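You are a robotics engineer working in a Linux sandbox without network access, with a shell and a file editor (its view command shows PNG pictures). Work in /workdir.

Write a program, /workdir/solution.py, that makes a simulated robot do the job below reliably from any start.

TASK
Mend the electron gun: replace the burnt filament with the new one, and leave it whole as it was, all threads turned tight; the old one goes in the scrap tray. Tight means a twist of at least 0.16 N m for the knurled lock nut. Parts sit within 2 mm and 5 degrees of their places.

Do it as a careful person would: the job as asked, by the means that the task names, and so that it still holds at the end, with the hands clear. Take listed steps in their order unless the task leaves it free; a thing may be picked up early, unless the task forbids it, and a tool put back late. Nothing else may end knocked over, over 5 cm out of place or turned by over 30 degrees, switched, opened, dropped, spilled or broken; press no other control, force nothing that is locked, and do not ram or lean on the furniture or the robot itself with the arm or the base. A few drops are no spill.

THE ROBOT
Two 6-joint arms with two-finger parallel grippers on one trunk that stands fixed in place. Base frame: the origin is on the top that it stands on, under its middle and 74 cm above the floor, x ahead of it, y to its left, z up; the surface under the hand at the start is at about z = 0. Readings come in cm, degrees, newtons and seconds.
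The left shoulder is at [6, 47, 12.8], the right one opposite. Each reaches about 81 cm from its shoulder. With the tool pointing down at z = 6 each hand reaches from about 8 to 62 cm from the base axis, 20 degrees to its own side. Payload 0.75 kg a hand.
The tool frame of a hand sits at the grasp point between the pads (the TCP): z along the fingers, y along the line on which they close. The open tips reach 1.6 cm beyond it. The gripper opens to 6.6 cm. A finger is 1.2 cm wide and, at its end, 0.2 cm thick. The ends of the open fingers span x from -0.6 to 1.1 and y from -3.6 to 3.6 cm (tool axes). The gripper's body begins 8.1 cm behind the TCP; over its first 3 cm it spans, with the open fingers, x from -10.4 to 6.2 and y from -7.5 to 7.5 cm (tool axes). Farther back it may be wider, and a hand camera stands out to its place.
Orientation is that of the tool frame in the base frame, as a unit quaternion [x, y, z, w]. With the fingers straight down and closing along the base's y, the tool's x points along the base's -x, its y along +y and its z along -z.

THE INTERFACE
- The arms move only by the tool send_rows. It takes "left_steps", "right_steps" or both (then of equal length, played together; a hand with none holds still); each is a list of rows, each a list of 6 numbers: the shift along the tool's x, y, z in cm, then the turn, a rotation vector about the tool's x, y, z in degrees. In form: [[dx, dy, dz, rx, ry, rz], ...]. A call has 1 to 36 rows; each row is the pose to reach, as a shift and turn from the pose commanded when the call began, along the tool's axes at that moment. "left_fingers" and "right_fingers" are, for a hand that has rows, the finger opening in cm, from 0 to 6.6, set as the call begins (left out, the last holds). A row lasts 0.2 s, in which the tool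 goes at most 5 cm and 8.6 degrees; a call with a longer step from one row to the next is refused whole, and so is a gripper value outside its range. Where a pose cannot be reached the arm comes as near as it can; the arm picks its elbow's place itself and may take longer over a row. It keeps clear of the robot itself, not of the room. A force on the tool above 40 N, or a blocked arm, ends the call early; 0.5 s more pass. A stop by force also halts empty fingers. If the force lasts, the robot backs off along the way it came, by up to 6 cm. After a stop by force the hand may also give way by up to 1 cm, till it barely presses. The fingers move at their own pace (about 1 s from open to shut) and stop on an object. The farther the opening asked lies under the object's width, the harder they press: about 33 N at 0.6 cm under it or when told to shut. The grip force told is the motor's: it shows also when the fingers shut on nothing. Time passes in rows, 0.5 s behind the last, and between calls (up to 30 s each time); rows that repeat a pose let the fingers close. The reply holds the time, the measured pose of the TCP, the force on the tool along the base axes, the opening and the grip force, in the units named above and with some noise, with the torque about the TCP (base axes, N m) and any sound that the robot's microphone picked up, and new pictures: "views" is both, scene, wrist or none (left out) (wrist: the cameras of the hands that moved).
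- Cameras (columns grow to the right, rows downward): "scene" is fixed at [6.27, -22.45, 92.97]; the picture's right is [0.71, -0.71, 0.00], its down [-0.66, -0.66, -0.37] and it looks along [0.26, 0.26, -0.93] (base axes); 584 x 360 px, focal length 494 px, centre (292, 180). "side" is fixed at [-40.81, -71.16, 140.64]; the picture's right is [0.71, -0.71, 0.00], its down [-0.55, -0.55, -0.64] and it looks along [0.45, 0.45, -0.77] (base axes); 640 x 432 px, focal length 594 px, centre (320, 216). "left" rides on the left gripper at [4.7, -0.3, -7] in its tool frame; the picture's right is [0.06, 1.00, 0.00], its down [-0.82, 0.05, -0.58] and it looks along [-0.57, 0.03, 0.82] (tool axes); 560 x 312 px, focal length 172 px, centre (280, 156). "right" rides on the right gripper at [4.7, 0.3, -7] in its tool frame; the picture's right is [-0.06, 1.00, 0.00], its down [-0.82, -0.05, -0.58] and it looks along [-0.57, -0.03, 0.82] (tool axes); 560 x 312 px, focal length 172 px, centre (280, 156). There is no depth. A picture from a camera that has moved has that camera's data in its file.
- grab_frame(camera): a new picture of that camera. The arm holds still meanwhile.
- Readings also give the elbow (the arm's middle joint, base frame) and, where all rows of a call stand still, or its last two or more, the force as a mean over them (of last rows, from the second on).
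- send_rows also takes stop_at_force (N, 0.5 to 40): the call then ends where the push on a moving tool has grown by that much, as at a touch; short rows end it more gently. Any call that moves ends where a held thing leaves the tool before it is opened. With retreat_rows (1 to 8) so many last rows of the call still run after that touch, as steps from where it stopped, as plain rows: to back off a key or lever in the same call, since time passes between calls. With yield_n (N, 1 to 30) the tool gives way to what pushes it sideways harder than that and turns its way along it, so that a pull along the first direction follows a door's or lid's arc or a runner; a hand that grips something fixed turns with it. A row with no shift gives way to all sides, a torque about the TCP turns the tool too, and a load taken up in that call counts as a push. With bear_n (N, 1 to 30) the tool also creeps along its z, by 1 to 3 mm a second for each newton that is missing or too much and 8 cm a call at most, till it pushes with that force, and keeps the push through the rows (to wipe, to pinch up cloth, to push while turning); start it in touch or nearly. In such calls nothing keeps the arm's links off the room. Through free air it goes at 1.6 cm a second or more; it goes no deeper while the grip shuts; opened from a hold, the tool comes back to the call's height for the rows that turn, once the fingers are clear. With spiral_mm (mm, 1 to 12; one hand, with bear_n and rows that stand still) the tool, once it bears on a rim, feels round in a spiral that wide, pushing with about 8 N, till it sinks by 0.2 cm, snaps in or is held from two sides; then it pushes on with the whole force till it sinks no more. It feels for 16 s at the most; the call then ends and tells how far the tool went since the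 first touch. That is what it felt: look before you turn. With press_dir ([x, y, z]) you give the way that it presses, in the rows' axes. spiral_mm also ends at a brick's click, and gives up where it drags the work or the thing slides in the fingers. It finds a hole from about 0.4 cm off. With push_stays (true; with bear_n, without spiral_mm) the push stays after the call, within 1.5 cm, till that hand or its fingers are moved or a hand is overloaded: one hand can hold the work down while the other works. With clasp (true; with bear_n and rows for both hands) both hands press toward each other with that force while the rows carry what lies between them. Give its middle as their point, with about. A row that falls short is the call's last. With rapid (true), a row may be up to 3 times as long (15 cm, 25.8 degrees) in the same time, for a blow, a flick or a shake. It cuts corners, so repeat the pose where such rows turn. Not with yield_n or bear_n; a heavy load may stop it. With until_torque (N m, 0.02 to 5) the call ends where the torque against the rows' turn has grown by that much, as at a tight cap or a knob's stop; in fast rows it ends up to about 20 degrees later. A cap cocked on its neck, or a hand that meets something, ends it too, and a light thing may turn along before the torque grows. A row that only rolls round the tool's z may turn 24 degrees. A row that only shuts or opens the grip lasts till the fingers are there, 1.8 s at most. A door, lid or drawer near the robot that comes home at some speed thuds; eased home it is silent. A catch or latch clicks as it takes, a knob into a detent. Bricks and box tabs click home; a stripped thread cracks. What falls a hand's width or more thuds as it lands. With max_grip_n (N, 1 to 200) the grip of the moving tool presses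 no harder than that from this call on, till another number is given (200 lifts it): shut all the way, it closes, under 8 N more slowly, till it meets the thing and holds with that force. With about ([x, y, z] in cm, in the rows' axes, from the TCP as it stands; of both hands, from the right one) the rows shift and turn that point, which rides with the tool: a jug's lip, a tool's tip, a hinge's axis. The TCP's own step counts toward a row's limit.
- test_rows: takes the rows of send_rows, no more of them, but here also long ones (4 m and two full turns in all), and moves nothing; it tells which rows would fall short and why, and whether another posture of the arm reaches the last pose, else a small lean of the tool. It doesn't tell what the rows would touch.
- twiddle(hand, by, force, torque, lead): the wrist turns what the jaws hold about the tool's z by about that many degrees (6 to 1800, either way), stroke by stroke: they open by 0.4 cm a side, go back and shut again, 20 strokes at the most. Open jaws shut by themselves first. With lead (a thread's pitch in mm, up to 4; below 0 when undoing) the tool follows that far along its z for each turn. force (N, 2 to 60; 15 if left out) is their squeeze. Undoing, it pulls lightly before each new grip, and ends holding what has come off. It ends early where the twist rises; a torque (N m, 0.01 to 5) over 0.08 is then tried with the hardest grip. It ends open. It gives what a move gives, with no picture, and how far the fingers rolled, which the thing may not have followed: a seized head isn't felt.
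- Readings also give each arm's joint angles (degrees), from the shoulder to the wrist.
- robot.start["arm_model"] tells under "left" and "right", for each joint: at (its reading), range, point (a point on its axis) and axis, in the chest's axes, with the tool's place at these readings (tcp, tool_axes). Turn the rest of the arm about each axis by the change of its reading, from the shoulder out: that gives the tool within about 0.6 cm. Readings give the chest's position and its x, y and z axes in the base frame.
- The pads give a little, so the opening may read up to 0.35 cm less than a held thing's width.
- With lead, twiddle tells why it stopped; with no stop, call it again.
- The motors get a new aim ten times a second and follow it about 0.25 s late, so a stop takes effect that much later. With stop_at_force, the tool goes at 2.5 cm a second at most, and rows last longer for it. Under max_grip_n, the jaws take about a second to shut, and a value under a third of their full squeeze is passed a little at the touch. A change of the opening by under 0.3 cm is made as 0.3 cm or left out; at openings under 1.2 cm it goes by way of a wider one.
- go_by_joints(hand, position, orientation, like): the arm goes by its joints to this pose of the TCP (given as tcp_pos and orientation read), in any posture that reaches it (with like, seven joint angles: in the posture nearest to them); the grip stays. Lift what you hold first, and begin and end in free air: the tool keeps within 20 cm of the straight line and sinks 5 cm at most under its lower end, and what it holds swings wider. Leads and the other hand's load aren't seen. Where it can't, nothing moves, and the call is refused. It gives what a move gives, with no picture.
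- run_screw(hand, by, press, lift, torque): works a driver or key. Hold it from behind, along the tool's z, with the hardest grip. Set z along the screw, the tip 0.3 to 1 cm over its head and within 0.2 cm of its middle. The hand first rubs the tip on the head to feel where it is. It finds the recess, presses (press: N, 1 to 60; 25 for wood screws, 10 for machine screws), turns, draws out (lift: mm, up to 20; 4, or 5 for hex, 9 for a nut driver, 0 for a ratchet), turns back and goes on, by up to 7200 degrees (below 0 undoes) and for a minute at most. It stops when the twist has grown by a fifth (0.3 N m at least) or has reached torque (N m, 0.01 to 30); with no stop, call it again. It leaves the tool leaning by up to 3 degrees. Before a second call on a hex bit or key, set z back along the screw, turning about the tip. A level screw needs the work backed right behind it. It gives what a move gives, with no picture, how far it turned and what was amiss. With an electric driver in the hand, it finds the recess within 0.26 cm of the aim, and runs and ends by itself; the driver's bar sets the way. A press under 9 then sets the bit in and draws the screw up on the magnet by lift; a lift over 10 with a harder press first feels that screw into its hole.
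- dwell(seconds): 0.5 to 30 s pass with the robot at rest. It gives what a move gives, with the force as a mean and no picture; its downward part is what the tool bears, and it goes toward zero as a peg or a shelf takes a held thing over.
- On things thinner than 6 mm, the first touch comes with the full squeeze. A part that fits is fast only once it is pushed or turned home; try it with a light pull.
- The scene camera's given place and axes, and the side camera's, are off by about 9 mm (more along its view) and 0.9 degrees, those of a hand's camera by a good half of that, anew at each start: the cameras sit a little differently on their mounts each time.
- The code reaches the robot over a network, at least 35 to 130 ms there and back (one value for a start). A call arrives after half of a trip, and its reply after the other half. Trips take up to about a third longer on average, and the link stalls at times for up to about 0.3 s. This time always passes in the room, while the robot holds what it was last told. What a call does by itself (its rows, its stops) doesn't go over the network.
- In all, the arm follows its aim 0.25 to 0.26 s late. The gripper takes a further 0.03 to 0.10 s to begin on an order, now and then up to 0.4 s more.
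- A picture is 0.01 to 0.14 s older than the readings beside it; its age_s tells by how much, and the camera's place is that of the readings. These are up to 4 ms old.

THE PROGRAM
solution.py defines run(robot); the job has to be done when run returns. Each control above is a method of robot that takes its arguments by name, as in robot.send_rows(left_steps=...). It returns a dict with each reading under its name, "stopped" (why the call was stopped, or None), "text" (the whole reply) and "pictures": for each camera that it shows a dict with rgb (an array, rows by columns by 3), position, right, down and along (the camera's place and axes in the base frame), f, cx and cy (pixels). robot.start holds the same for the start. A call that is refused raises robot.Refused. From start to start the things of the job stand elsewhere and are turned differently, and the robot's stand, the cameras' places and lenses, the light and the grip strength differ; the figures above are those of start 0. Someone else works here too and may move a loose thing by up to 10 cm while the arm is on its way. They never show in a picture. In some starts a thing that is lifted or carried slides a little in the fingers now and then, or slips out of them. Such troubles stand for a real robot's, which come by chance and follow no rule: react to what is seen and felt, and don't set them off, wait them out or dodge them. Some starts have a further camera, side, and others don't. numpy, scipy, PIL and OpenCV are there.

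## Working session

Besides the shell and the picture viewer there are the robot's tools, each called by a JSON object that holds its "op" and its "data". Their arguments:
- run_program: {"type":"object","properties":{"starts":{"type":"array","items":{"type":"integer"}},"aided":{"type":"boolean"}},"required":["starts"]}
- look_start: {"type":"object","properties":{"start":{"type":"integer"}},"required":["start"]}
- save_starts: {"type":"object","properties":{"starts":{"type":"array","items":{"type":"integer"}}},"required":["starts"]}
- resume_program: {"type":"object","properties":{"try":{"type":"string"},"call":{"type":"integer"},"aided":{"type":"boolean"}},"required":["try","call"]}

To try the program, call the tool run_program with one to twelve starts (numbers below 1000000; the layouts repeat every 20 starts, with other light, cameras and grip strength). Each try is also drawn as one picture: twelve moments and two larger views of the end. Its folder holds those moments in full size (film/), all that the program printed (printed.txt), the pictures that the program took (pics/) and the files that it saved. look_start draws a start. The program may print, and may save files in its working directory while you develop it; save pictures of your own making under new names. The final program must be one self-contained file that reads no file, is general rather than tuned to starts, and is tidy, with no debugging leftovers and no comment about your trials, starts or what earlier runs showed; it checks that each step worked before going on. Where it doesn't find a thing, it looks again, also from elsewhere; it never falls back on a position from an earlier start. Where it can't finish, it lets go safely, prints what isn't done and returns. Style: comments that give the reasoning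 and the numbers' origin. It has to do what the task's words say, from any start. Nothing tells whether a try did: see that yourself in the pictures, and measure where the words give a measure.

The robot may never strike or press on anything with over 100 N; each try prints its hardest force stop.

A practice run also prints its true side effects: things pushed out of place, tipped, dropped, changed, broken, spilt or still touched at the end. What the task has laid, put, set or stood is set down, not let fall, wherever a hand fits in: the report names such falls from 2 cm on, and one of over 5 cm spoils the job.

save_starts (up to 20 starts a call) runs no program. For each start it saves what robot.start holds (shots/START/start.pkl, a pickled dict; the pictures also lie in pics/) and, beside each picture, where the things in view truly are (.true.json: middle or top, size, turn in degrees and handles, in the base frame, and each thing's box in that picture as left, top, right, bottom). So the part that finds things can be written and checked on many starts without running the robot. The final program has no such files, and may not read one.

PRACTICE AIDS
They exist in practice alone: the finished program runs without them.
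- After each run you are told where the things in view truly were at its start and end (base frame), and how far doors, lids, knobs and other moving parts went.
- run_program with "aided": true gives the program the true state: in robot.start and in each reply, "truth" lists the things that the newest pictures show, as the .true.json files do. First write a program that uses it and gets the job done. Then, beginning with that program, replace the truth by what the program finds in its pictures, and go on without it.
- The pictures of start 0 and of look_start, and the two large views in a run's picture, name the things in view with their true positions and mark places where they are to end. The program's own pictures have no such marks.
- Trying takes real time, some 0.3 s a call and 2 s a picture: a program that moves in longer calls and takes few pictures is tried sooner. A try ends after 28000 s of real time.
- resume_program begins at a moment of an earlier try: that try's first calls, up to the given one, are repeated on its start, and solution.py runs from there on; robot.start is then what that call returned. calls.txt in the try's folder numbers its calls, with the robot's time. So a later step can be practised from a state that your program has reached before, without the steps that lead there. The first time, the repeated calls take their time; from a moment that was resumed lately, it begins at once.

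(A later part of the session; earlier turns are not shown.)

{"op": "run_program", "data": {"starts": [100,101,102,103,104,105,106,107,108,109,110,111], "aided": false}}

```text
start 100: the program ran to its end; ended at 1279 s after 669 calls; force stops 0; side effects: none; picture: runs/045_start100/film.png
truly, at the start (base frame, cm): new filament middle [31.5, -6.7, 1.5], turned -143.0 degrees; dust cap middle [23.0, -0.5, 9.3], turned -90.0 degrees; knurled lock nut middle [23.0, -0.5, 7.3], turned -90.0 degrees; scrap top [36.1, 7.0, 0.4], turned -90.0 degrees; filament holder middle [24.0, 13.5, 0.8], turned -91.0 degrees; scrap tray middle [36.1, 7.0, 1.3], turned -90.0 degrees; leaflet middle [55.2, -6.0, 13.3], turned -88.0 degrees
truly, at the end (base frame, cm): new filament middle [23.0, -0.5, 7.9], turned -88.0 degrees; dust cap middle [22.9, -0.6, 9.3], turned -85.0 degrees; knurled lock nut middle [23.0, -0.5, 7.3], turned -140.0 degrees; burnt filament middle [36.1, 6.6, 1.9], turned -77.0 degrees; scrap top [36.1, 7.0, 0.4], turned -90.0 degrees; filament holder middle [24.0, 13.5, 0.8], turned -91.0 degrees; scrap tray middle [36.1, 7.0, 1.3], turned -90.0 degrees; curing box door middle [45.7, 73.9, 25.2], turned to 0.0 degrees (shut 0.0, open 110.0); curing box middle [35.1, 77.0, 24.5], turned 90.0 degrees
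truly, parts that move: curing box door turns from 0 (shut) to 110 (open) degrees: 0 at the start, 0 to 0 on the way, 0 at the end
The gun is mended.

start 101: the program ran to its end; ended at 1322 s after 677 calls; force stops 0; side effects: none; picture: runs/045_start101/film.png
truly, at the start (base frame, cm): new filament middle [32.3, -2.4, 1.5], turned -5.0 degrees; dust cap middle [23.0, -0.5, 9.3], turned -90.0 degrees; knurled lock nut middle [23.0, -0.5, 7.3], turned -90.0 degrees; scrap top [36.0, 22.6, 0.4], turned -84.0 degrees; filament holder middle [23.1, 17.3, 0.8], turned -82.0 degrees; scrap tray middle [36.0, 22.6, 1.3], turned -84.0 degrees; leaflet middle [53.5, -10.6, 13.3], turned -84.0 degrees
truly, at the end (base frame, cm): new filament middle [23.0, -0.5, 7.9], turned 90.0 degrees; dust cap middle [22.9, -0.5, 9.3], turned -90.0 degrees; knurled lock nut middle [23.0, -0.5, 7.3], turned -109.0 degrees; burnt filament middle [36.3, 22.1, 1.9], turned -89.0 degrees; scrap top [36.0, 22.6, 0.4], turned -84.0 degrees; filament holder middle [23.1, 17.3, 0.8], turned -82.0 degrees; scrap tray middle [36.0, 22.6, 1.3], turned -84.0 degrees; curing box door middle [45.7, 73.9, 25.2], turned to 0.0 degrees (shut 0.0, open 110.0); curing box middle [35.1, 77.0, 24.5], turned 90.0 degrees; leaflet middle [53.5, -10.6, 13.3], turned -84.0 degrees
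truly, parts that move: curing box door turns from 0 (shut) to 110 (open) degrees: 0 at the start, 0 to 0 on the way, 0 at the end
The gun is mended.

start 102: the program ran to its end; ended at 1592 s after 844 calls; force stops 0; side effects: none; picture: runs/045_start102/film.png
truly, at the start (base frame, cm): new filament middle [9.1, 3.9, 1.5], turned 164.0 degrees; dust cap middle [18.0, -0.5, 9.3], turned -90.0 degrees; knurled lock nut middle [18.0, -0.5, 7.3], turned -90.0 degrees; scrap top [31.4, 17.1, 0.4], turned -76.0 degrees; leaflet middle [41.1, -12.7, 13.3], turned -91.0 degrees; scrap tray middle [31.4, 17.1, 1.3], turned -76.0 degrees; filament holder middle [19.7, 18.4, 0.8], turned -114.0 degrees; leaflet middle [72.6, 9.5, 13.3], turned 90.0 degrees
truly, at the end (base frame, cm): new filament middle [18.0, -0.5, 7.9], turned 90.0 degrees; centring collar middle [18.0, -0.5, 8.0], turned -89.0 degrees; copper spacer middle [18.0, -0.5, 8.7], turned -89.0 degrees; dust cap middle [17.9, -0.6, 9.3], turned -81.0 degrees; knurled lock nut middle [18.0, -0.5, 7.3], turned 127.0 degrees; burnt filament middle [31.7, 16.8, 1.9], turned -90.0 degrees; scrap top [31.4, 17.1, 0.4], turned -76.0 degrees; filament holder middle [19.7, 18.4, 0.8], turned -114.0 degrees; scrap tray middle [31.4, 17.1, 1.3], turned -76.0 degrees; leaflet middle [41.1, -12.7, 13.3], turned -91.0 degrees; curing box middle [30.1, 77.0, 24.5], turned 90.0 degrees
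Hitch: the part left the right hand.
Hitch: the part left the right hand.
Hitch: the part left the right hand.
Hitch: the dust cap sits off the middle.
Hitch: the dust cap sits off the middle.
The gun is mended.

start 103: the program ran to its end; ended at 1458 s after 766 calls; force stops 0; side effects: none; picture: runs/045_start103/film.png
truly, at the start (base frame, cm): new filament middle [15.7, -0.7, 1.3], turned 89.0 degrees; dust cap middle [23.0, -0.5, 9.3], turned -90.0 degrees; knurled lock nut middle [23.0, -0.5, 7.3], turned -90.0 degrees; scrap top [35.0, 17.4, 0.4], turned -90.0 degrees; filament holder middle [25.3, 17.7, 0.8], turned -109.0 degrees; scrap tray middle [35.0, 17.4, 1.3], turned -90.0 degrees; leaflet middle [53.5, 2.8, 13.3], turned -96.0 degrees
truly, at the end (base frame, cm): new filament middle [23.0, -0.5, 7.9], turned 91.0 degrees; dust cap middle [23.0, -0.6, 9.3], turned -92.0 degrees; knurled lock nut middle [23.0, -0.5, 7.3], turned -121.0 degrees; burnt filament middle [35.3, 16.9, 1.9], turned -91.0 degrees; scrap top [35.0, 17.4, 0.4], turned -90.0 degrees; filament holder middle [25.3, 17.7, 0.8], turned -109.0 degrees; scrap tray middle [35.0, 17.4, 1.3], turned -90.0 degrees; curing box door middle [45.7, 73.9, 25.2], turned to 0.0 degrees (shut 0.0, open 110.0); curing box middle [35.1, 77.0, 24.5], turned 90.0 degrees
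truly, parts that move: curing box door turns from 0 (shut) to 110 (open) degrees: 0 at the start, 0 to 0 on the way, 0 at the end
Hitch: the part left the right hand.
Hitch: the dust cap sits off the middle.
Hitch: the dust cap sits off the middle.
The gun is mended.

start 104: the program ran to its end; ended at 1361 s after 679 calls; force stops 0; side effects: none; picture: runs/045_start104/film.png
truly, at the start (base frame, cm): new filament middle [26.8, 3.9, 1.5], turned 146.0 degrees; dust cap middle [18.0, -0.5, 9.3], turned -90.0 degrees; knurled lock nut middle [18.0, -0.5, 7.3], turned -90.0 degrees; scrap top [36.4, 17.1, 0.4], turned -108.0 degrees; leaflet middle [46.3, -14.1, 13.3], turned -82.0 degrees; scrap tray middle [36.4, 17.1, 1.3], turned -108.0 degrees; filament holder middle [21.2, 16.7, 0.8], turned -91.0 degrees; leaflet middle [72.6, 9.5, 13.3], turned 90.0 degrees
truly, at the end (base frame, cm): new filament middle [18.0, -0.5, 7.9], turned 90.0 degrees; centring collar middle [18.0, -0.5, 8.0], turned -86.0 degrees; copper spacer middle [18.0, -0.5, 8.7], turned -85.0 degrees; dust cap middle [18.0, -0.4, 9.3], turned -90.0 degrees; knurled lock nut middle [18.0, -0.5, 7.3], turned -109.0 degrees; burnt filament middle [37.3, 16.6, 1.7], turned -89.0 degrees; scrap top [36.5, 17.0, 0.4], turned -108.0 degrees; filament holder middle [21.2, 16.7, 0.8], turned -91.0 degrees; scrap tray middle [36.5, 17.0, 1.3], turned -108.0 degrees; leaflet middle [46.3, -14.1, 13.3], turned -82.0 degrees
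Hitch: the part left the right hand.
The gun is mended.

start 105: the program ran to its end; ended at 1499 s after 800 calls; force stops 0; side effects: none; picture: runs/045_start105/film.png
truly, at the start (base frame, cm): new filament middle [17.3, -5.2, 1.5], turned -43.0 degrees; dust cap middle [23.0, 4.5, 9.3], turned -90.0 degrees; knurled lock nut middle [23.0, 4.5, 7.3], turned -90.0 degrees; scrap top [12.8, 21.0, 0.4], turned -95.0 degrees; leaflet middle [45.4, 12.3, 13.3], turned -72.0 degrees; filament holder middle [24.5, 21.1, 0.8], turned -102.0 degrees; scrap tray middle [12.8, 21.0, 1.3], turned -95.0 degrees
truly, at the end (base frame, cm): new filament middle [23.0, 4.5, 7.9], turned -90.0 degrees; centring collar middle [23.0, 4.5, 8.0], turned -83.0 degrees; copper spacer middle [23.0, 4.5, 8.7], turned -83.0 degrees; grid cap middle [23.0, 4.5, 8.5], turned -82.0 degrees; dust cap middle [23.0, 4.5, 9.3], turned -88.0 degrees; knurled lock nut middle [23.0, 4.5, 7.3], turned -107.0 degrees; burnt filament middle [13.2, 21.0, 1.9], turned -90.0 degrees; scrap top [12.8, 21.0, 0.4], turned -95.0 degrees; filament holder middle [24.5, 21.1, 0.8], turned -102.0 degrees; scrap tray middle [12.8, 21.0, 1.3], turned -95.0 degrees; leaflet middle [45.4, 12.3, 13.3], turned -72.0 degrees
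Hitch: the part left the right hand.
Hitch: the dust cap does not sit right.
The gun is mended.

start 106: the program ran to its end; ended at 1501 s after 773 calls; force stops 0; side effects: none; picture: runs/045_start106/film.png
truly, at the start (base frame, cm): new filament middle [27.1, -3.3, 2.5], turned -25.0 degrees; dust cap middle [23.0, -0.5, 9.3], turned -90.0 degrees; knurled lock nut middle [23.0, -0.5, 7.3], turned -90.0 degrees; scrap top [31.8, 16.3, 0.4], turned -85.0 degrees; scrap tray middle [31.8, 16.3, 1.3], turned -85.0 degrees; filament holder middle [21.8, 19.6, 0.8], turned -95.0 degrees; leaflet middle [53.7, 8.4, 13.3], turned -88.0 degrees
truly, at the end (base frame, cm): new filament middle [23.0, -0.5, 7.9], turned -90.0 degrees; dust cap middle [23.0, -0.4, 9.3], turned -90.0 degrees; knurled lock nut middle [23.0, -0.5, 7.3], turned -135.0 degrees; burnt filament middle [32.8, 15.9, 1.7], turned -89.0 degrees; scrap top [31.8, 16.3, 0.4], turned -85.0 degrees; filament holder middle [21.8, 19.6, 0.8], turned -95.0 degrees; scrap tray middle [31.8, 16.3, 1.3], turned -85.0 degrees
Hitch: the dust cap sits off the middle.
Hitch: the dust cap sits off the middle.
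The gun is mended.

start 107: the program ran to its end; ended at 1458 s after 752 calls; force stops 0; side effects: none; picture: runs/045_start107/film.png
truly, at the start (base frame, cm): new filament middle [20.4, 8.1, 1.5], turned -45.0 degrees; dust cap middle [23.0, -0.5, 9.3], turned -90.0 degrees; knurled lock nut middle [23.0, -0.5, 7.3], turned -90.0 degrees; scrap top [36.0, 12.2, 0.4], turned -84.0 degrees; scrap tray middle [36.0, 12.2, 1.3], turned -84.0 degrees; filament holder middle [23.3, 16.6, 0.8], turned -122.0 degrees; leaflet middle [54.2, 4.1, 13.3], turned -87.0 degrees
truly, at the end (base frame, cm): new filament middle [23.0, -0.5, 7.9], turned -90.0 degrees; centring collar middle [23.0, -0.5, 8.0], turned -88.0 degrees; copper spacer middle [23.0, -0.5, 8.7], turned -88.0 degrees; dust cap middle [22.9, -0.6, 9.3], turned -90.0 degrees; knurled lock nut middle [23.0, -0.5, 7.3], turned -123.0 degrees; burnt filament middle [35.6, 11.8, 1.9], turned -139.0 degrees; scrap top [36.0, 12.2, 0.4], turned -84.0 degrees; filament holder middle [23.3, 16.6, 0.8], turned -122.0 degrees; scrap tray middle [36.0, 12.2, 1.3], turned -84.0 degrees; curing box door middle [45.7, 73.9, 25.2], turned to 0.0 degrees (shut 0.0, open 110.0); curing box middle [35.1, 77.0, 24.5], turned 90.0 degrees
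truly, parts that move: curing box door turns from 0 (shut) to 110 (open) degrees: 0 at the start, 0 to 0 on the way, 0 at the end
Hitch: the dust cap sits off the middle.
The gun is mended.

start 108: the program ran to its end; ended at 1831 s after 990 calls; force stops 0; side effects: none; picture: runs/045_start108/film.png
truly, at the start (base frame, cm): new filament middle [25.3, -5.2, 1.5], turned -163.0 degrees; dust cap middle [23.0, 4.5, 9.3], turned -90.0 degrees; knurled lock nut middle [23.0, 4.5, 7.3], turned -90.0 degrees; scrap top [33.5, 21.1, 0.4], turned 88.0 degrees; scrap tray middle [33.5, 21.1, 1.3], turned 88.0 degrees; leaflet middle [52.4, 2.5, 13.3], turned -91.0 degrees; filament holder middle [15.2, 13.4, 0.8], turned -105.0 degrees
truly, at the end (base frame, cm): new filament middle [23.0, 4.5, 7.9], turned 90.0 degrees; dust cap middle [22.9, 4.6, 9.3], turned -88.0 degrees; knurled lock nut middle [23.0, 4.5, 7.3], turned -141.0 degrees; burnt filament middle [34.0, 20.8, 1.9], turned -90.0 degrees; scrap top [33.5, 21.1, 0.4], turned 88.0 degrees; scrap tray middle [33.5, 21.1, 1.3], turned 88.0 degrees; filament holder middle [15.2, 13.4, 0.8], turned -105.0 degrees
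Hitch: the grid cap has to be seen to first.
Hitch: the dust cap sits off the middle.
The gun is mended.

start 109: the program ran to its end; ended at 1315 s after 676 calls; force stops 0; side effects: none; picture: runs/045_start109/film.png
truly, at the start (base frame, cm): new filament middle [11.2, 12.9, 1.3], turned -180.0 degrees; dust cap middle [23.0, -0.5, 9.3], turned -90.0 degrees; knurled lock nut middle [23.0, -0.5, 7.3], turned -90.0 degrees; scrap top [34.8, 15.8, 0.4], turned 77.0 degrees; scrap tray middle [34.8, 15.8, 1.3], turned 77.0 degrees; filament holder middle [23.1, 20.7, 0.8], turned -106.0 degrees; leaflet middle [53.2, -2.8, 13.3], turned -92.0 degrees
truly, at the end (base frame, cm): new filament middle [23.0, -0.5, 7.9], turned -89.0 degrees; centring collar middle [22.9, -0.5, 8.0], turned -86.0 degrees; copper spacer middle [22.9, -0.5, 8.7], turned -86.0 degrees; dust cap middle [23.1, -0.5, 9.3], turned -89.0 degrees; knurled lock nut middle [23.0, -0.5, 7.3], turned 9.0 degrees; burnt filament middle [34.7, 15.2, 1.9], turned -89.0 degrees; scrap top [34.8, 15.8, 0.4], turned 77.0 degrees; filament holder middle [23.1, 20.7, 0.8], turned -106.0 degrees; scrap tray middle [34.8, 15.8, 1.3], turned 77.0 degrees; curing box door middle [45.7, 73.9, 25.2], turned to 0.0 degrees (shut 0.0, open 110.0); curing box middle [35.1, 77.0, 24.5], turned 90.0 degrees
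truly, parts that move: curing box door turns from 0 (shut) to 110 (open) degrees: 0 at the start, 0 to 0 on the way, 0 at the end
Hitch: the part left the right hand.
The gun is mended.

start 110: the program ran to its end; ended at 1420 s after 734 calls; force stops 0; side effects: none; picture: runs/045_start110/film.png
truly, at the start (base frame, cm): new filament middle [20.3, -0.1, 2.5], turned 96.0 degrees; dust cap middle [23.0, 4.5, 9.3], turned -90.0 degrees; knurled lock nut middle [23.0, 4.5, 7.3], turned -90.0 degrees; scrap top [32.2, 20.9, 0.4], turned -125.0 degrees; scrap tray middle [32.2, 20.9, 1.3], turned -125.0 degrees; filament holder middle [19.3, 22.8, 0.8], turned -88.0 degrees; leaflet middle [55.1, 10.7, 13.3], turned -86.0 degrees
truly, at the end (base frame, cm): new filament middle [23.0, 4.5, 7.9], turned 90.0 degrees; dust cap middle [23.1, 4.4, 9.2], turned -91.0 degrees; knurled lock nut middle [23.0, 4.5, 7.3], turned -143.0 degrees; burnt filament middle [34.0, 20.1, 1.7], turned -89.0 degrees; scrap top [32.3, 20.8, 0.4], turned -125.0 degrees; filament holder middle [19.3, 22.8, 0.8], turned -88.0 degrees; scrap tray middle [32.3, 20.8, 1.3], turned -125.0 degrees
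Hitch: the dust cap sits off the middle.
The gun is mended.

start 111: the program ran to its end; ended at 1385 s after 727 calls; force stops 0; side effects: none; picture: runs/045_start111/film.png
truly, at the start (base frame, cm): new filament middle [15.7, 14.2, 1.5], turned 75.0 degrees; dust cap middle [23.0, -0.5, 9.3], turned -90.0 degrees; knurled lock nut middle [23.0, -0.5, 7.3], turned -90.0 degrees; scrap top [37.0, 20.2, 0.4], turned -67.0 degrees; scrap tray middle [37.0, 20.2, 1.3], turned -67.0 degrees; leaflet middle [55.5, 1.2, 13.3], turned -87.0 degrees; filament holder middle [25.5, 15.1, 0.8], turned -88.0 degrees
truly, at the end (base frame, cm): new filament middle [23.0, -0.5, 7.9], turned 90.0 degrees; centring collar middle [23.0, -0.5, 8.0], turned -88.0 degrees; copper spacer middle [22.9, -0.5, 8.7], turned -88.0 degrees; dust cap middle [23.0, -0.6, 9.3], turned -89.0 degrees; knurled lock nut middle [23.0, -0.5, 7.3], turned -112.0 degrees; burnt filament middle [36.6, 20.1, 1.9], turned -90.0 degrees; scrap top [37.0, 20.2, 0.4], turned -67.0 degrees; filament holder middle [25.5, 15.1, 0.8], turned -88.0 degrees; scrap tray middle [37.0, 20.2, 1.3], turned -67.0 degrees; curing box door middle [45.7, 73.9, 25.2], turned to 0.0 degrees (shut 0.0, open 110.0); curing box middle [35.1, 77.0, 24.5], turned 90.0 degrees
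truly, parts that move: curing box door turns from 0 (shut) to 110 (open) degrees: 0 at the start, 0 to 0 on the way, 0 at the end
Hitch: the lock nut is no longer where it was.
Hitch: the dust cap sits off the middle.
The gun is mended.
```

```bash
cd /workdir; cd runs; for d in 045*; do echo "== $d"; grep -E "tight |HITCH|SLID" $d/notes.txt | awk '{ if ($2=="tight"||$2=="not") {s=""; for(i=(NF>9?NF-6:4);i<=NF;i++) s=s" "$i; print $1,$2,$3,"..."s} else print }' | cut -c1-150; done
```

```text
== 045_start100
199: SLID? [-0.20 0.02 -0.05] 0.71 0.75
567: not tight ... 813/-0.04 873/-0.01 978/0.01 1083/-0.02 1143/0.00 1248/0.00 1270/0.00
605: tight 0.14 ... 104/-0.01 209/-0.11 209/0.11 209/0.38 209/0.46
== 045_start101
193: SLID? [-0.13 -0.00 -0.06] 0.84 0.71
578: not tight ... 812/0.00 873/-0.02 977/0.03 1082/0.02 1142/0.00 1246/0.06 1270/0.03
599: tight 0.12 ... 105/-0.01 181/-0.54 181/-0.18 181/0.08 181/0.27 181/0.42
== 045_start102
193: HITCH the part left the right hand
209: HITCH the part left the right hand
235: SLID? [-0.00 0.04 0.02] 0.48 0.80
491: HITCH the part left the right hand
623: not tight ... 808/-0.06 868/0.00 972/-0.02 1077/-0.04 1138/-0.01 1242/-0.02 1270/0.00
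683: tight 0.16 ... 104/0.02 188/-0.29 188/0.00 189/0.01 189/0.04 189/0.56
739: HITCH the dust cap sits off the middle
790: HITCH the dust cap sits off the middle
== 045_start103
172: HITCH the part left the right hand
209: SLID? [-0.08 -0.06 -0.03] 0.61 0.68
588: not tight ... 806/-0.01 867/0.01 971/0.05 1076/-0.03 1136/-0.01 1240/0.01 1270/0.04
610: tight 0.16 ... 105/0.02 199/-0.37 199/-0.23 199/0.04 199/0.45
666: HITCH the dust cap sits off the middle
714: HITCH the dust cap sits off the middle
== 045_start104
197: SLID? [0.05 -0.02 0.01] 0.20 0.76
198: HITCH the part left the right hand
583: not tight ... 809/0.04 869/0.03 973/-0.03 1078/0.05 1139/0.00 1243/0.00 1270/0.05
615: tight 0.12 ... 105/-0.01 186/-0.35 186/-0.21 186/0.10 186/0.55
== 045_start105
191: SLID? [-0.01 0.05 -0.00] 0.29 0.80
537: HITCH the part left the right hand
556: SLID? [0.02 0.01 0.01] 0.45 0.96
623: not tight ... 813/0.05 873/0.00 978/0.01 1083/0.00 1143/0.05 1247/0.03 1270/0.03
691: tight 0.12 ... 105/-0.01 176/-0.53 176/-0.43 176/0.08 176/0.28 176/0.54
746: HITCH the dust cap does not sit right
== 045_start106
192: SLID? [0.06 0.07 0.01] 0.16 0.74
565: not tight ... 813/-0.04 873/0.00 978/0.03 1083/-0.01 1143/0.01 1247/0.05 1270/0.01
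612: tight 0.13 ... 105/-0.01 207/-0.25 207/-0.12 207/-0.06 208/0.07 208/0.40
672: HITCH the dust cap sits off the middle
724: HITCH the dust cap sits off the middle
== 045_start107
192: SLID? [-0.11 0.00 -0.05] 0.91 0.74
564: not tight ... 814/-0.02 875/-0.04 979/-0.01 1084/0.00 1144/-0.01 1248/0.04 1270/0.04
637: tight 0.11 ... 104/-0.03 192/-0.47 192/-0.36 192/0.07 193/0.29 193/0.45
697: HITCH the dust cap sits off the middle
== 045_start108
191: SLID? [-0.02 -0.03 0.03] 0.52 0.79
348: SLID? [-0.05 -0.04 -0.00] 0.62 0.92
697: HITCH the grid cap has to be seen to first
839: not tight ... 813/0.00 873/0.00 978/0.00 1082/-0.01 1142/-0.01 1247/0.00 1270/0.02
864: tight 0.15 ... 105/0.00 209/0.26 210/0.28 210/0.29 211/0.30 212/0.35 212/0.42
918: HITCH the dust cap sits off the middle
== 045_start109
187: HITCH the part left the right hand
587: not tight ... 811/-0.04 871/-0.01 975/0.00 1080/-0.02 1140/0.00 1245/0.00 1270/-0.01
615: tight 0.12 ... 104/-0.01 183/-0.30 183/-0.14 183/0.05 183/0.60
== 045_start110
194: SLID? [-0.00 0.06 0.00] 0.32 0.76
559: not tight ... 812/-0.01 872/0.01 977/0.01 1081/-0.05 1141/0.05 1246/0.00 1270/0.00
621: tight 0.14 ... 104/0.00 182/-0.22 182/-0.02 182/-0.03 183/0.01 183/0.18 183/0.58
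675: HITCH the dust cap sits off the middle
== 045_start111
490: HITCH the lock nut is no longer where it was
583: not tight ... 811/0.03 872/0.01 976/0.00 1081/0.00 1141/-0.02 1245/-0.01 1270/0.00
618: tight 0.13 ... 104/-0.01 185/-0.31 185/-0.17 185/0.02 185/0.48
679: HITCH the dust cap sits off the middle
```

View /workdir/runs/045_start108/film.png

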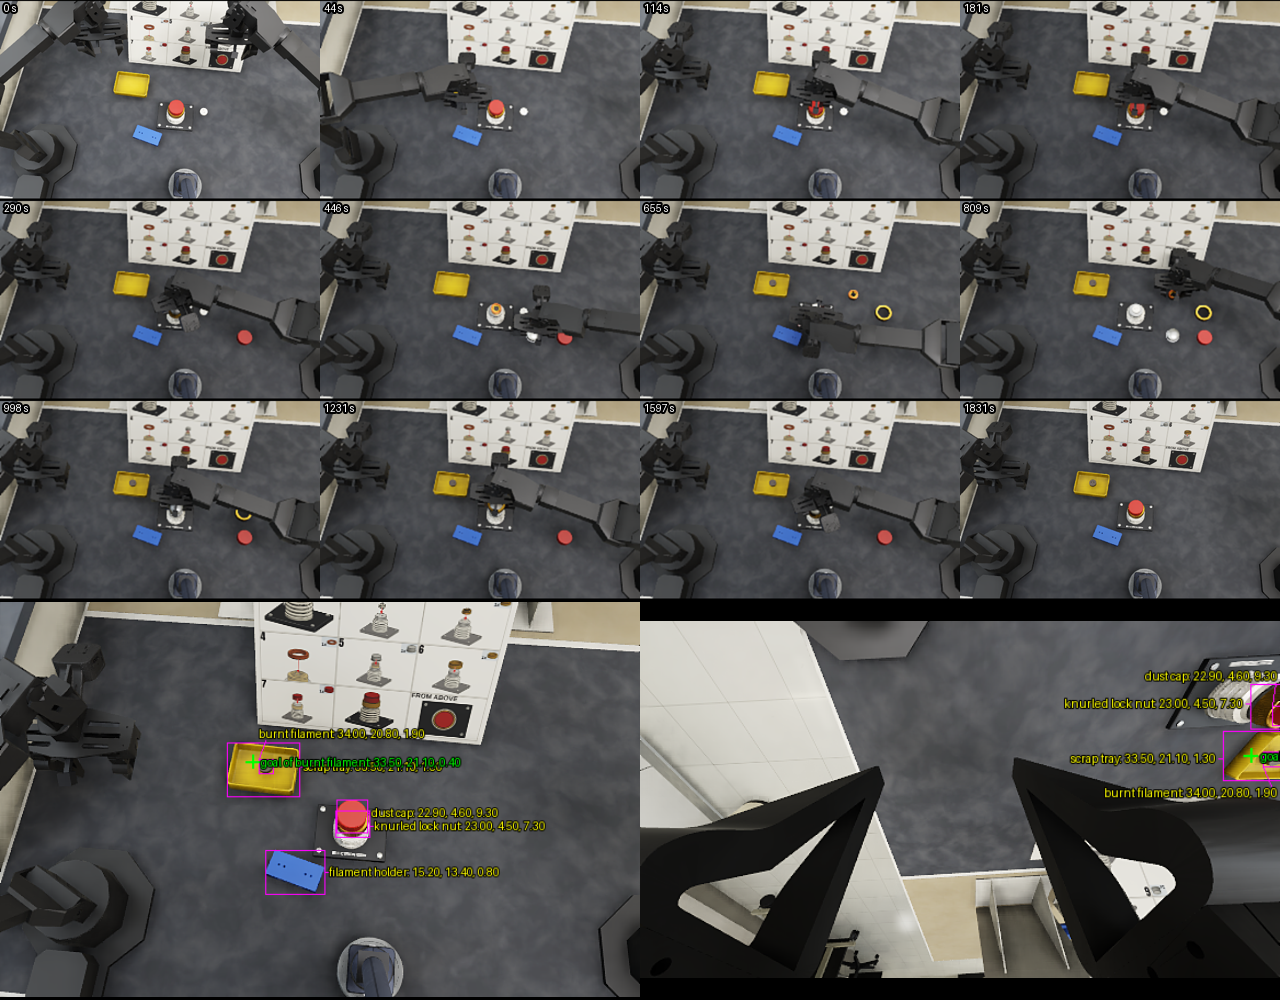

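```bash
cd /workdir/runs; for d in 045*; do echo -n "$d: "; grep -E " lowered " $d/notes.txt | awk '{c[$3]++} END {for(k in c) printf "%s=%d ",k,c[k]; print ""}'; done; sed -n '/== fit the lock nut/,/HITCH/p' 045_start108/notes.txt | grep -vE "^[0-9]+:  {3,}" | cut -c1-170 | head -50; grep -il "crack" 045*/calls.txt; head -c 600 045_start108/calls.txt
```

```text
045_start100: lock=1 grid=1 new=1 dust=1 collar=1 
045_start101: lock=1 grid=1 new=2 dust=1 collar=1 
045_start102: lock=1 grid=1 new=1 dust=3 collar=1 
045_start103: lock=1 grid=1 new=1 dust=3 collar=1 
045_start104: lock=1 grid=1 new=1 dust=1 collar=1 
045_start105: lock=1 grid=1 new=2 dust=2 collar=1 
045_start106: lock=1 grid=1 new=1 dust=3 collar=1 
045_start107: lock=1 grid=1 new=1 dust=2 collar=1 
045_start108: lock=6 grid=1 new=4 dust=3 collar=3 
045_start109: lock=1 grid=1 new=1 dust=1 collar=1 
045_start110: lock=1 grid=1 new=1 dust=2 collar=1 
045_start111: lock=1 grid=1 new=1 dust=2 collar=1 
578: == fit the lock nut
585: examined lock nut [26.07 -19.26] [(0, 0.95, 261), 3] p [ 26.09 -19.25  -0.18] t0 y0 s0.95 e261
587: pre lock nut [-0.05 0.03 -0.04] 0.20 0.80 yaw -0 False
593: gripped lock nut miss [-0.02 0.04 0.10] w 5.35 in hand [-0.07 0.01 2.04] [0.21 0.18 -0.87] -0.26 0.83
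597: hold [-0.08 0.01 2.06] [0.17 -0.10 -0.86] -0.26 0.88
597: target [0.11 0.06 -0.00] 89.26 0.67
609: lowered lock nut off [0.00 0.00] miss [-0.02 0.01] 5 True [0.13 0.18 2.95] yaw -0
612: hold [-0.09 0.01 2.07] [0.11 -0.24 -0.86] -0.25 0.96
612: target [0.10 0.07 -0.00] 89.26 0.70
636: lowered lock nut off [0.03 -0.03] miss [0.01 0.02] 5 True [0.14 0.12 1.15] yaw 0
639: hold [-0.13 -0.01 2.11] [0.04 2.39 -0.87] -0.29 0.90
639: target [0.16 0.05 -0.00] 89.26 0.73
669: lowered lock nut off [-0.05 -0.03] miss [-0.01 -0.03] 7 True [0.09 0.04 0.52] yaw -0
672: hold [-0.13 -0.02 2.12] [0.02 3.01 -0.87] -0.24 0.92
672: target [0.12 0.00 0.00] 89.26 0.40
694: lowered lock nut off [0.03 0.08] miss [-0.02 0.03] 3 True [0.09 0.08 1.16] yaw -0
697: hold [-0.12 -0.02 2.12] [0.04 3.11 -0.87] -0.25 0.88
697: target [-0.03 -0.01 0.00] 89.26 0.27
697: HITCH the grid cap has to be seen to first
1 4.2 s send_rows
2 7.2 s send_rows
3 7.3 s grab_frame
4 11.9 s send_rows
5 12.0 s grab_frame
6 14.1 s send_rows
7 14.2 s grab_frame
8 17.9 s send_rows
9 17.9 s grab_frame
10 21.7 s send_rows
11 21.8 s grab_frame
12 27.0 s send_rows
13 27.1 s grab_frame
14 32.7 s send_rows
15 32.7 s grab_frame
16 37.7 s send_rows
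17 37.8 s grab_frame
18 41.2 s send_rows
19 41.2 s grab_frame
20 44.0 s send_rows
21 44.0 s grab_frame
22 46.4 s send_rows
23 46.5 s grab_frame
24 49.0 s send_rows
25 49.0 s grab_frame
26 51.8 s send_rows
27 51.9 s grab_frame
28 54.5 s send_rows
29 59.1 s send_rows
30 64.3 s send_rows
```

```bash
cd /workdir/runs; for d in 045*; do echo "== $d"; sed -n '/== fit the dust cap/,$p' $d/notes.txt | grep -E "on gun|lowered" | cut -c1-130; done
```

```text
== 045_start100
658: lowered dust cap off [0.00 0.00] miss [0.00 -0.09] 8 True [-0.05 -0.07 -0.01] yaw 0
665: on gun? dust cap [-0.05 -0.07 -0.02] 0.00 -0.02 0.94 True [(0, 0.94), (0, 0.93), (0, 0.93)]
== 045_start101
664: lowered dust cap off [0.00 0.00] miss [-0.00 -0.03] 8 True [-0.13 -0.01 0.01] yaw 0
672: on gun? dust cap [-0.10 -0.07 -0.01] 0.00 0.02 0.92 True [(0, 0.92), (0, 0.92), (0, 0.92)]
== 045_start102
731: lowered dust cap off [0.00 0.00] miss [0.01 0.01] 3 True [-0.04 0.06 0.05] yaw 0
739: on gun? dust cap [-0.03 0.14 0.06] 0.00 -0.01 0.89 True [(0, 0.89), (0, 0.89), (1, 0.94)]
745: on gun? dust cap [0.01 0.14 0.00] 0.00 -0.04 0.89 True [(0, 0.89), (0, 0.89), (1, 0.95)]
783: lowered dust cap off [0.00 0.00] miss [0.06 0.08] 8 True [0.10 0.16 0.05] yaw 0
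790: on gun? dust cap [0.16 0.07 0.03] 0.00 0.03 0.83 True [(0, 0.83), (0, 0.82), (1, 0.89)]
796: on gun? dust cap [0.15 0.07 -0.04] 0.00 -0.01 0.89 True [(0, 0.89), (0, 0.88), (1, 0.92)]
832: lowered dust cap off [0.00 0.00] miss [-0.06 0.00] 8 True [-0.06 0.02 0.04] yaw 0
839: on gun? dust cap [-0.10 -0.06 0.05] 0.00 -0.00 0.93 True [(0, 0.93), (0, 0.92), (1, 0.94)]
== 045_start103
659: lowered dust cap off [0.00 0.00] miss [-0.01 -0.00] 4 True [-0.11 0.11 0.11] yaw 0
666: on gun? dust cap [-0.13 0.03 0.02] 0.00 0.04 0.95 True [(0, 0.95), (0, 0.93), (0, 0.95)]
672: on gun? dust cap [-0.14 0.04 0.08] 0.00 0.09 0.94 True [(0, 0.94), (0, 0.93), (1, 0.94)]
707: lowered dust cap off [0.00 0.00] miss [-0.02 -0.01] 5 True [-0.03 0.07 0.03] yaw -0
714: on gun? dust cap [0.06 0.12 0.05] 0.00 0.00 0.84 True [(0, 0.84), (0, 0.84), (0, 0.92)]
720: on gun? dust cap [0.10 0.13 -0.06] 0.00 -0.01 0.86 True [(0, 0.86), (0, 0.84), (0, 0.9)]
755: lowered dust cap off [0.00 0.00] miss [0.02 0.01] 4 True [0.03 0.07 0.05] yaw 0
762: on gun? dust cap [0.06 -0.10 -0.04] 0.00 0.02 0.93 True [(0, 0.93), (0, 0.93), (1, 0.94)]
== 045_start104
666: lowered dust cap off [0.00 0.00] miss [-0.00 -0.02] 5 True [-0.05 -0.01 0.04] yaw -0
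674: on gun? dust cap [-0.04 0.06 0.02] 0.00 -0.03 0.93 True [(0, 0.93), (0, 0.92), (1, 0.93)]
== 045_start105
739: lowered dust cap off [0.00 0.00] miss [0.00 -0.01] 2 True [-0.11 0.10 -0.04] yaw 0
746: on gun? dust cap [-0.04 0.11 -0.30] 0.00 -0.05 0.72 True [(0, 0.72), (0, 0.66), (4, 0.81)]
752: on gun? dust cap [-0.11 0.12 -0.14] 0.00 -0.00 0.77 True [(0, 0.77), (0, 0.74), (4, 0.85)]
789: lowered dust cap off [0.00 0.00] miss [0.00 -0.05] 8 True [-0.00 -0.01 0.03] yaw 0
796: on gun? dust cap [0.04 0.03 -0.09] 0.00 -0.02 0.70 True [(0, 0.7), (0, 0.64), (4, 0.78)]
== 045_start106
665: lowered dust cap off [0.00 0.00] miss [0.04 -0.01] 8 True [-0.17 0.06 0.07] yaw 0
672: on gun? dust cap [-0.11 0.08 -0.05] 0.00 -0.03 0.93 True [(0, 0.93), (0, 0.93), (0, 0.94)]
678: on gun? dust cap [-0.11 0.09 -0.00] 0.00 0.03 0.93 True [(0, 0.93), (0, 0.93), (1, 0.97)]
717: lowered dust cap off [0.00 0.00] miss [-0.03 0.13] 8 True [-0.09 0.18 0.05] yaw 0
724: on gun? dust cap [-0.06 0.12 0.01] 0.00 0.03 0.93 True [(0, 0.93), (0, 0.92), (1, 0.93)]
730: on gun? dust cap [-0.04 0.12 -0.01] 0.00 -0.00 0.93 True [(0, 0.93), (0, 0.91), (1, 0.92)]
761: lowered dust cap off [0.00 0.00] miss [0.02 0.02] 3 True [-0.07 0.14 0.07] yaw -0
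768: on gun? dust cap [-0.02 0.06 0.01] 0.00 0.06 0.91 True [(0, 0.91), (0, 0.91), (1, 0.91)]
== 045_start107
690: lowered dust cap off [0.00 0.00] miss [-0.02 -0.02] 7 True [-0.08 -0.03 0.05] yaw 0
697: on gun? dust cap [-0.04 -0.16 -0.02] 0.00 0.03 0.88 True [(0, 0.88), (0, 0.88), (1, 0.9)]
703: on gun? dust cap [-0.13 -0.14 0.11] 0.00 0.03 0.85 True [(0, 0.85), (0, 0.76), (1, 0.83)]
740: lowered dust cap off [0.00 0.00] miss [0.02 -0.03] 7 True [-0.03 -0.04 0.06] yaw 0
747: on gun? dust cap [-0.01 -0.09 -0.05] 0.00 0.00 0.90 True [(0, 0.9), (0, 0.89), (1, 0.9)]
== 045_start108
910: lowered dust cap off [0.00 0.00] miss [0.01 0.01] 3 True [0.10 0.01 0.10] yaw 0
918: on gun? dust cap [0.15 -0.13 -0.04] 0.00 0.01 0.92 True [(0, 0.92), (0, 0.91), (0, 0.92)]
924: on gun? dust cap [0.13 -0.12 -0.00] 0.00 0.00 0.80 True [(0, 0.8), (0, 0.79), (1, 0.85)]
949: lowered dust cap off [0.00 0.00] miss [0.00 -0.02] 1 True [-0.01 0.07 1.06] yaw 0
979: lowered dust cap off [0.00 0.03] miss [0.01 0.04] 8 True [0.05 0.05 0.02] yaw 0
986: on gun? dust cap [-0.03 0.10 -0.01] 0.00 0.00 0.87 True [(0, 0.87), (0, 0.86), (1, 0.87)]
== 045_start109
665: lowered dust cap off [0.00 0.00] miss [-0.02 -0.02] 1 True [-0.04 0.06 0.14] yaw 0
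672: on gun? dust cap [0.01 -0.00 -0.01] 0.00 0.02 0.82 True [(0, 0.82), (0, 0.82), (2, 0.93)]
== 045_start110
667: lowered dust cap off [0.00 0.00] miss [-0.01 0.00] 2 True [-0.14 0.11 0.07] yaw 0
675: on gun? dust cap [-0.13 0.16 0.02] 0.00 0.03 0.90 True [(0, 0.9), (0, 0.89), (1, 0.88)]
682: on gun? dust cap [-0.11 0.16 -0.02] 0.00 -0.03 0.88 True [(0, 0.88), (0, 0.88), (0, 0.89)]
722: lowered dust cap off [0.00 0.00] miss [0.10 0.06] 8 True [0.01 0.01 0.05] yaw 0
729: on gun? dust cap [0.05 -0.07 0.10] 0.00 0.07 0.84 True [(0, 0.84), (0, 0.82), (1, 0.87)]
== 045_start111
671: lowered dust cap off [0.00 0.00] miss [0.06 0.06] 8 True [-0.02 0.11 -0.05] yaw -0
679: on gun? dust cap [-0.02 0.15 -0.03] 0.00 -0.07 0.89 True [(0, 0.89), (0, 0.89), (1, 0.87)]
685: on gun? dust cap [-0.02 0.15 0.02] 0.00 -0.03 0.93 True [(0, 0.93), (0, 0.93), (1, 0.92)]
716: lowered dust cap off [0.00 0.00] miss [0.01 -0.01] 2 True [-0.03 0.05 0.08] yaw -0
723: on gun? dust cap [0.02 -0.13 0.01] 0.00 0.02 0.87 True [(0, 0.87), (0, 0.86), (0, 0.87)]
```

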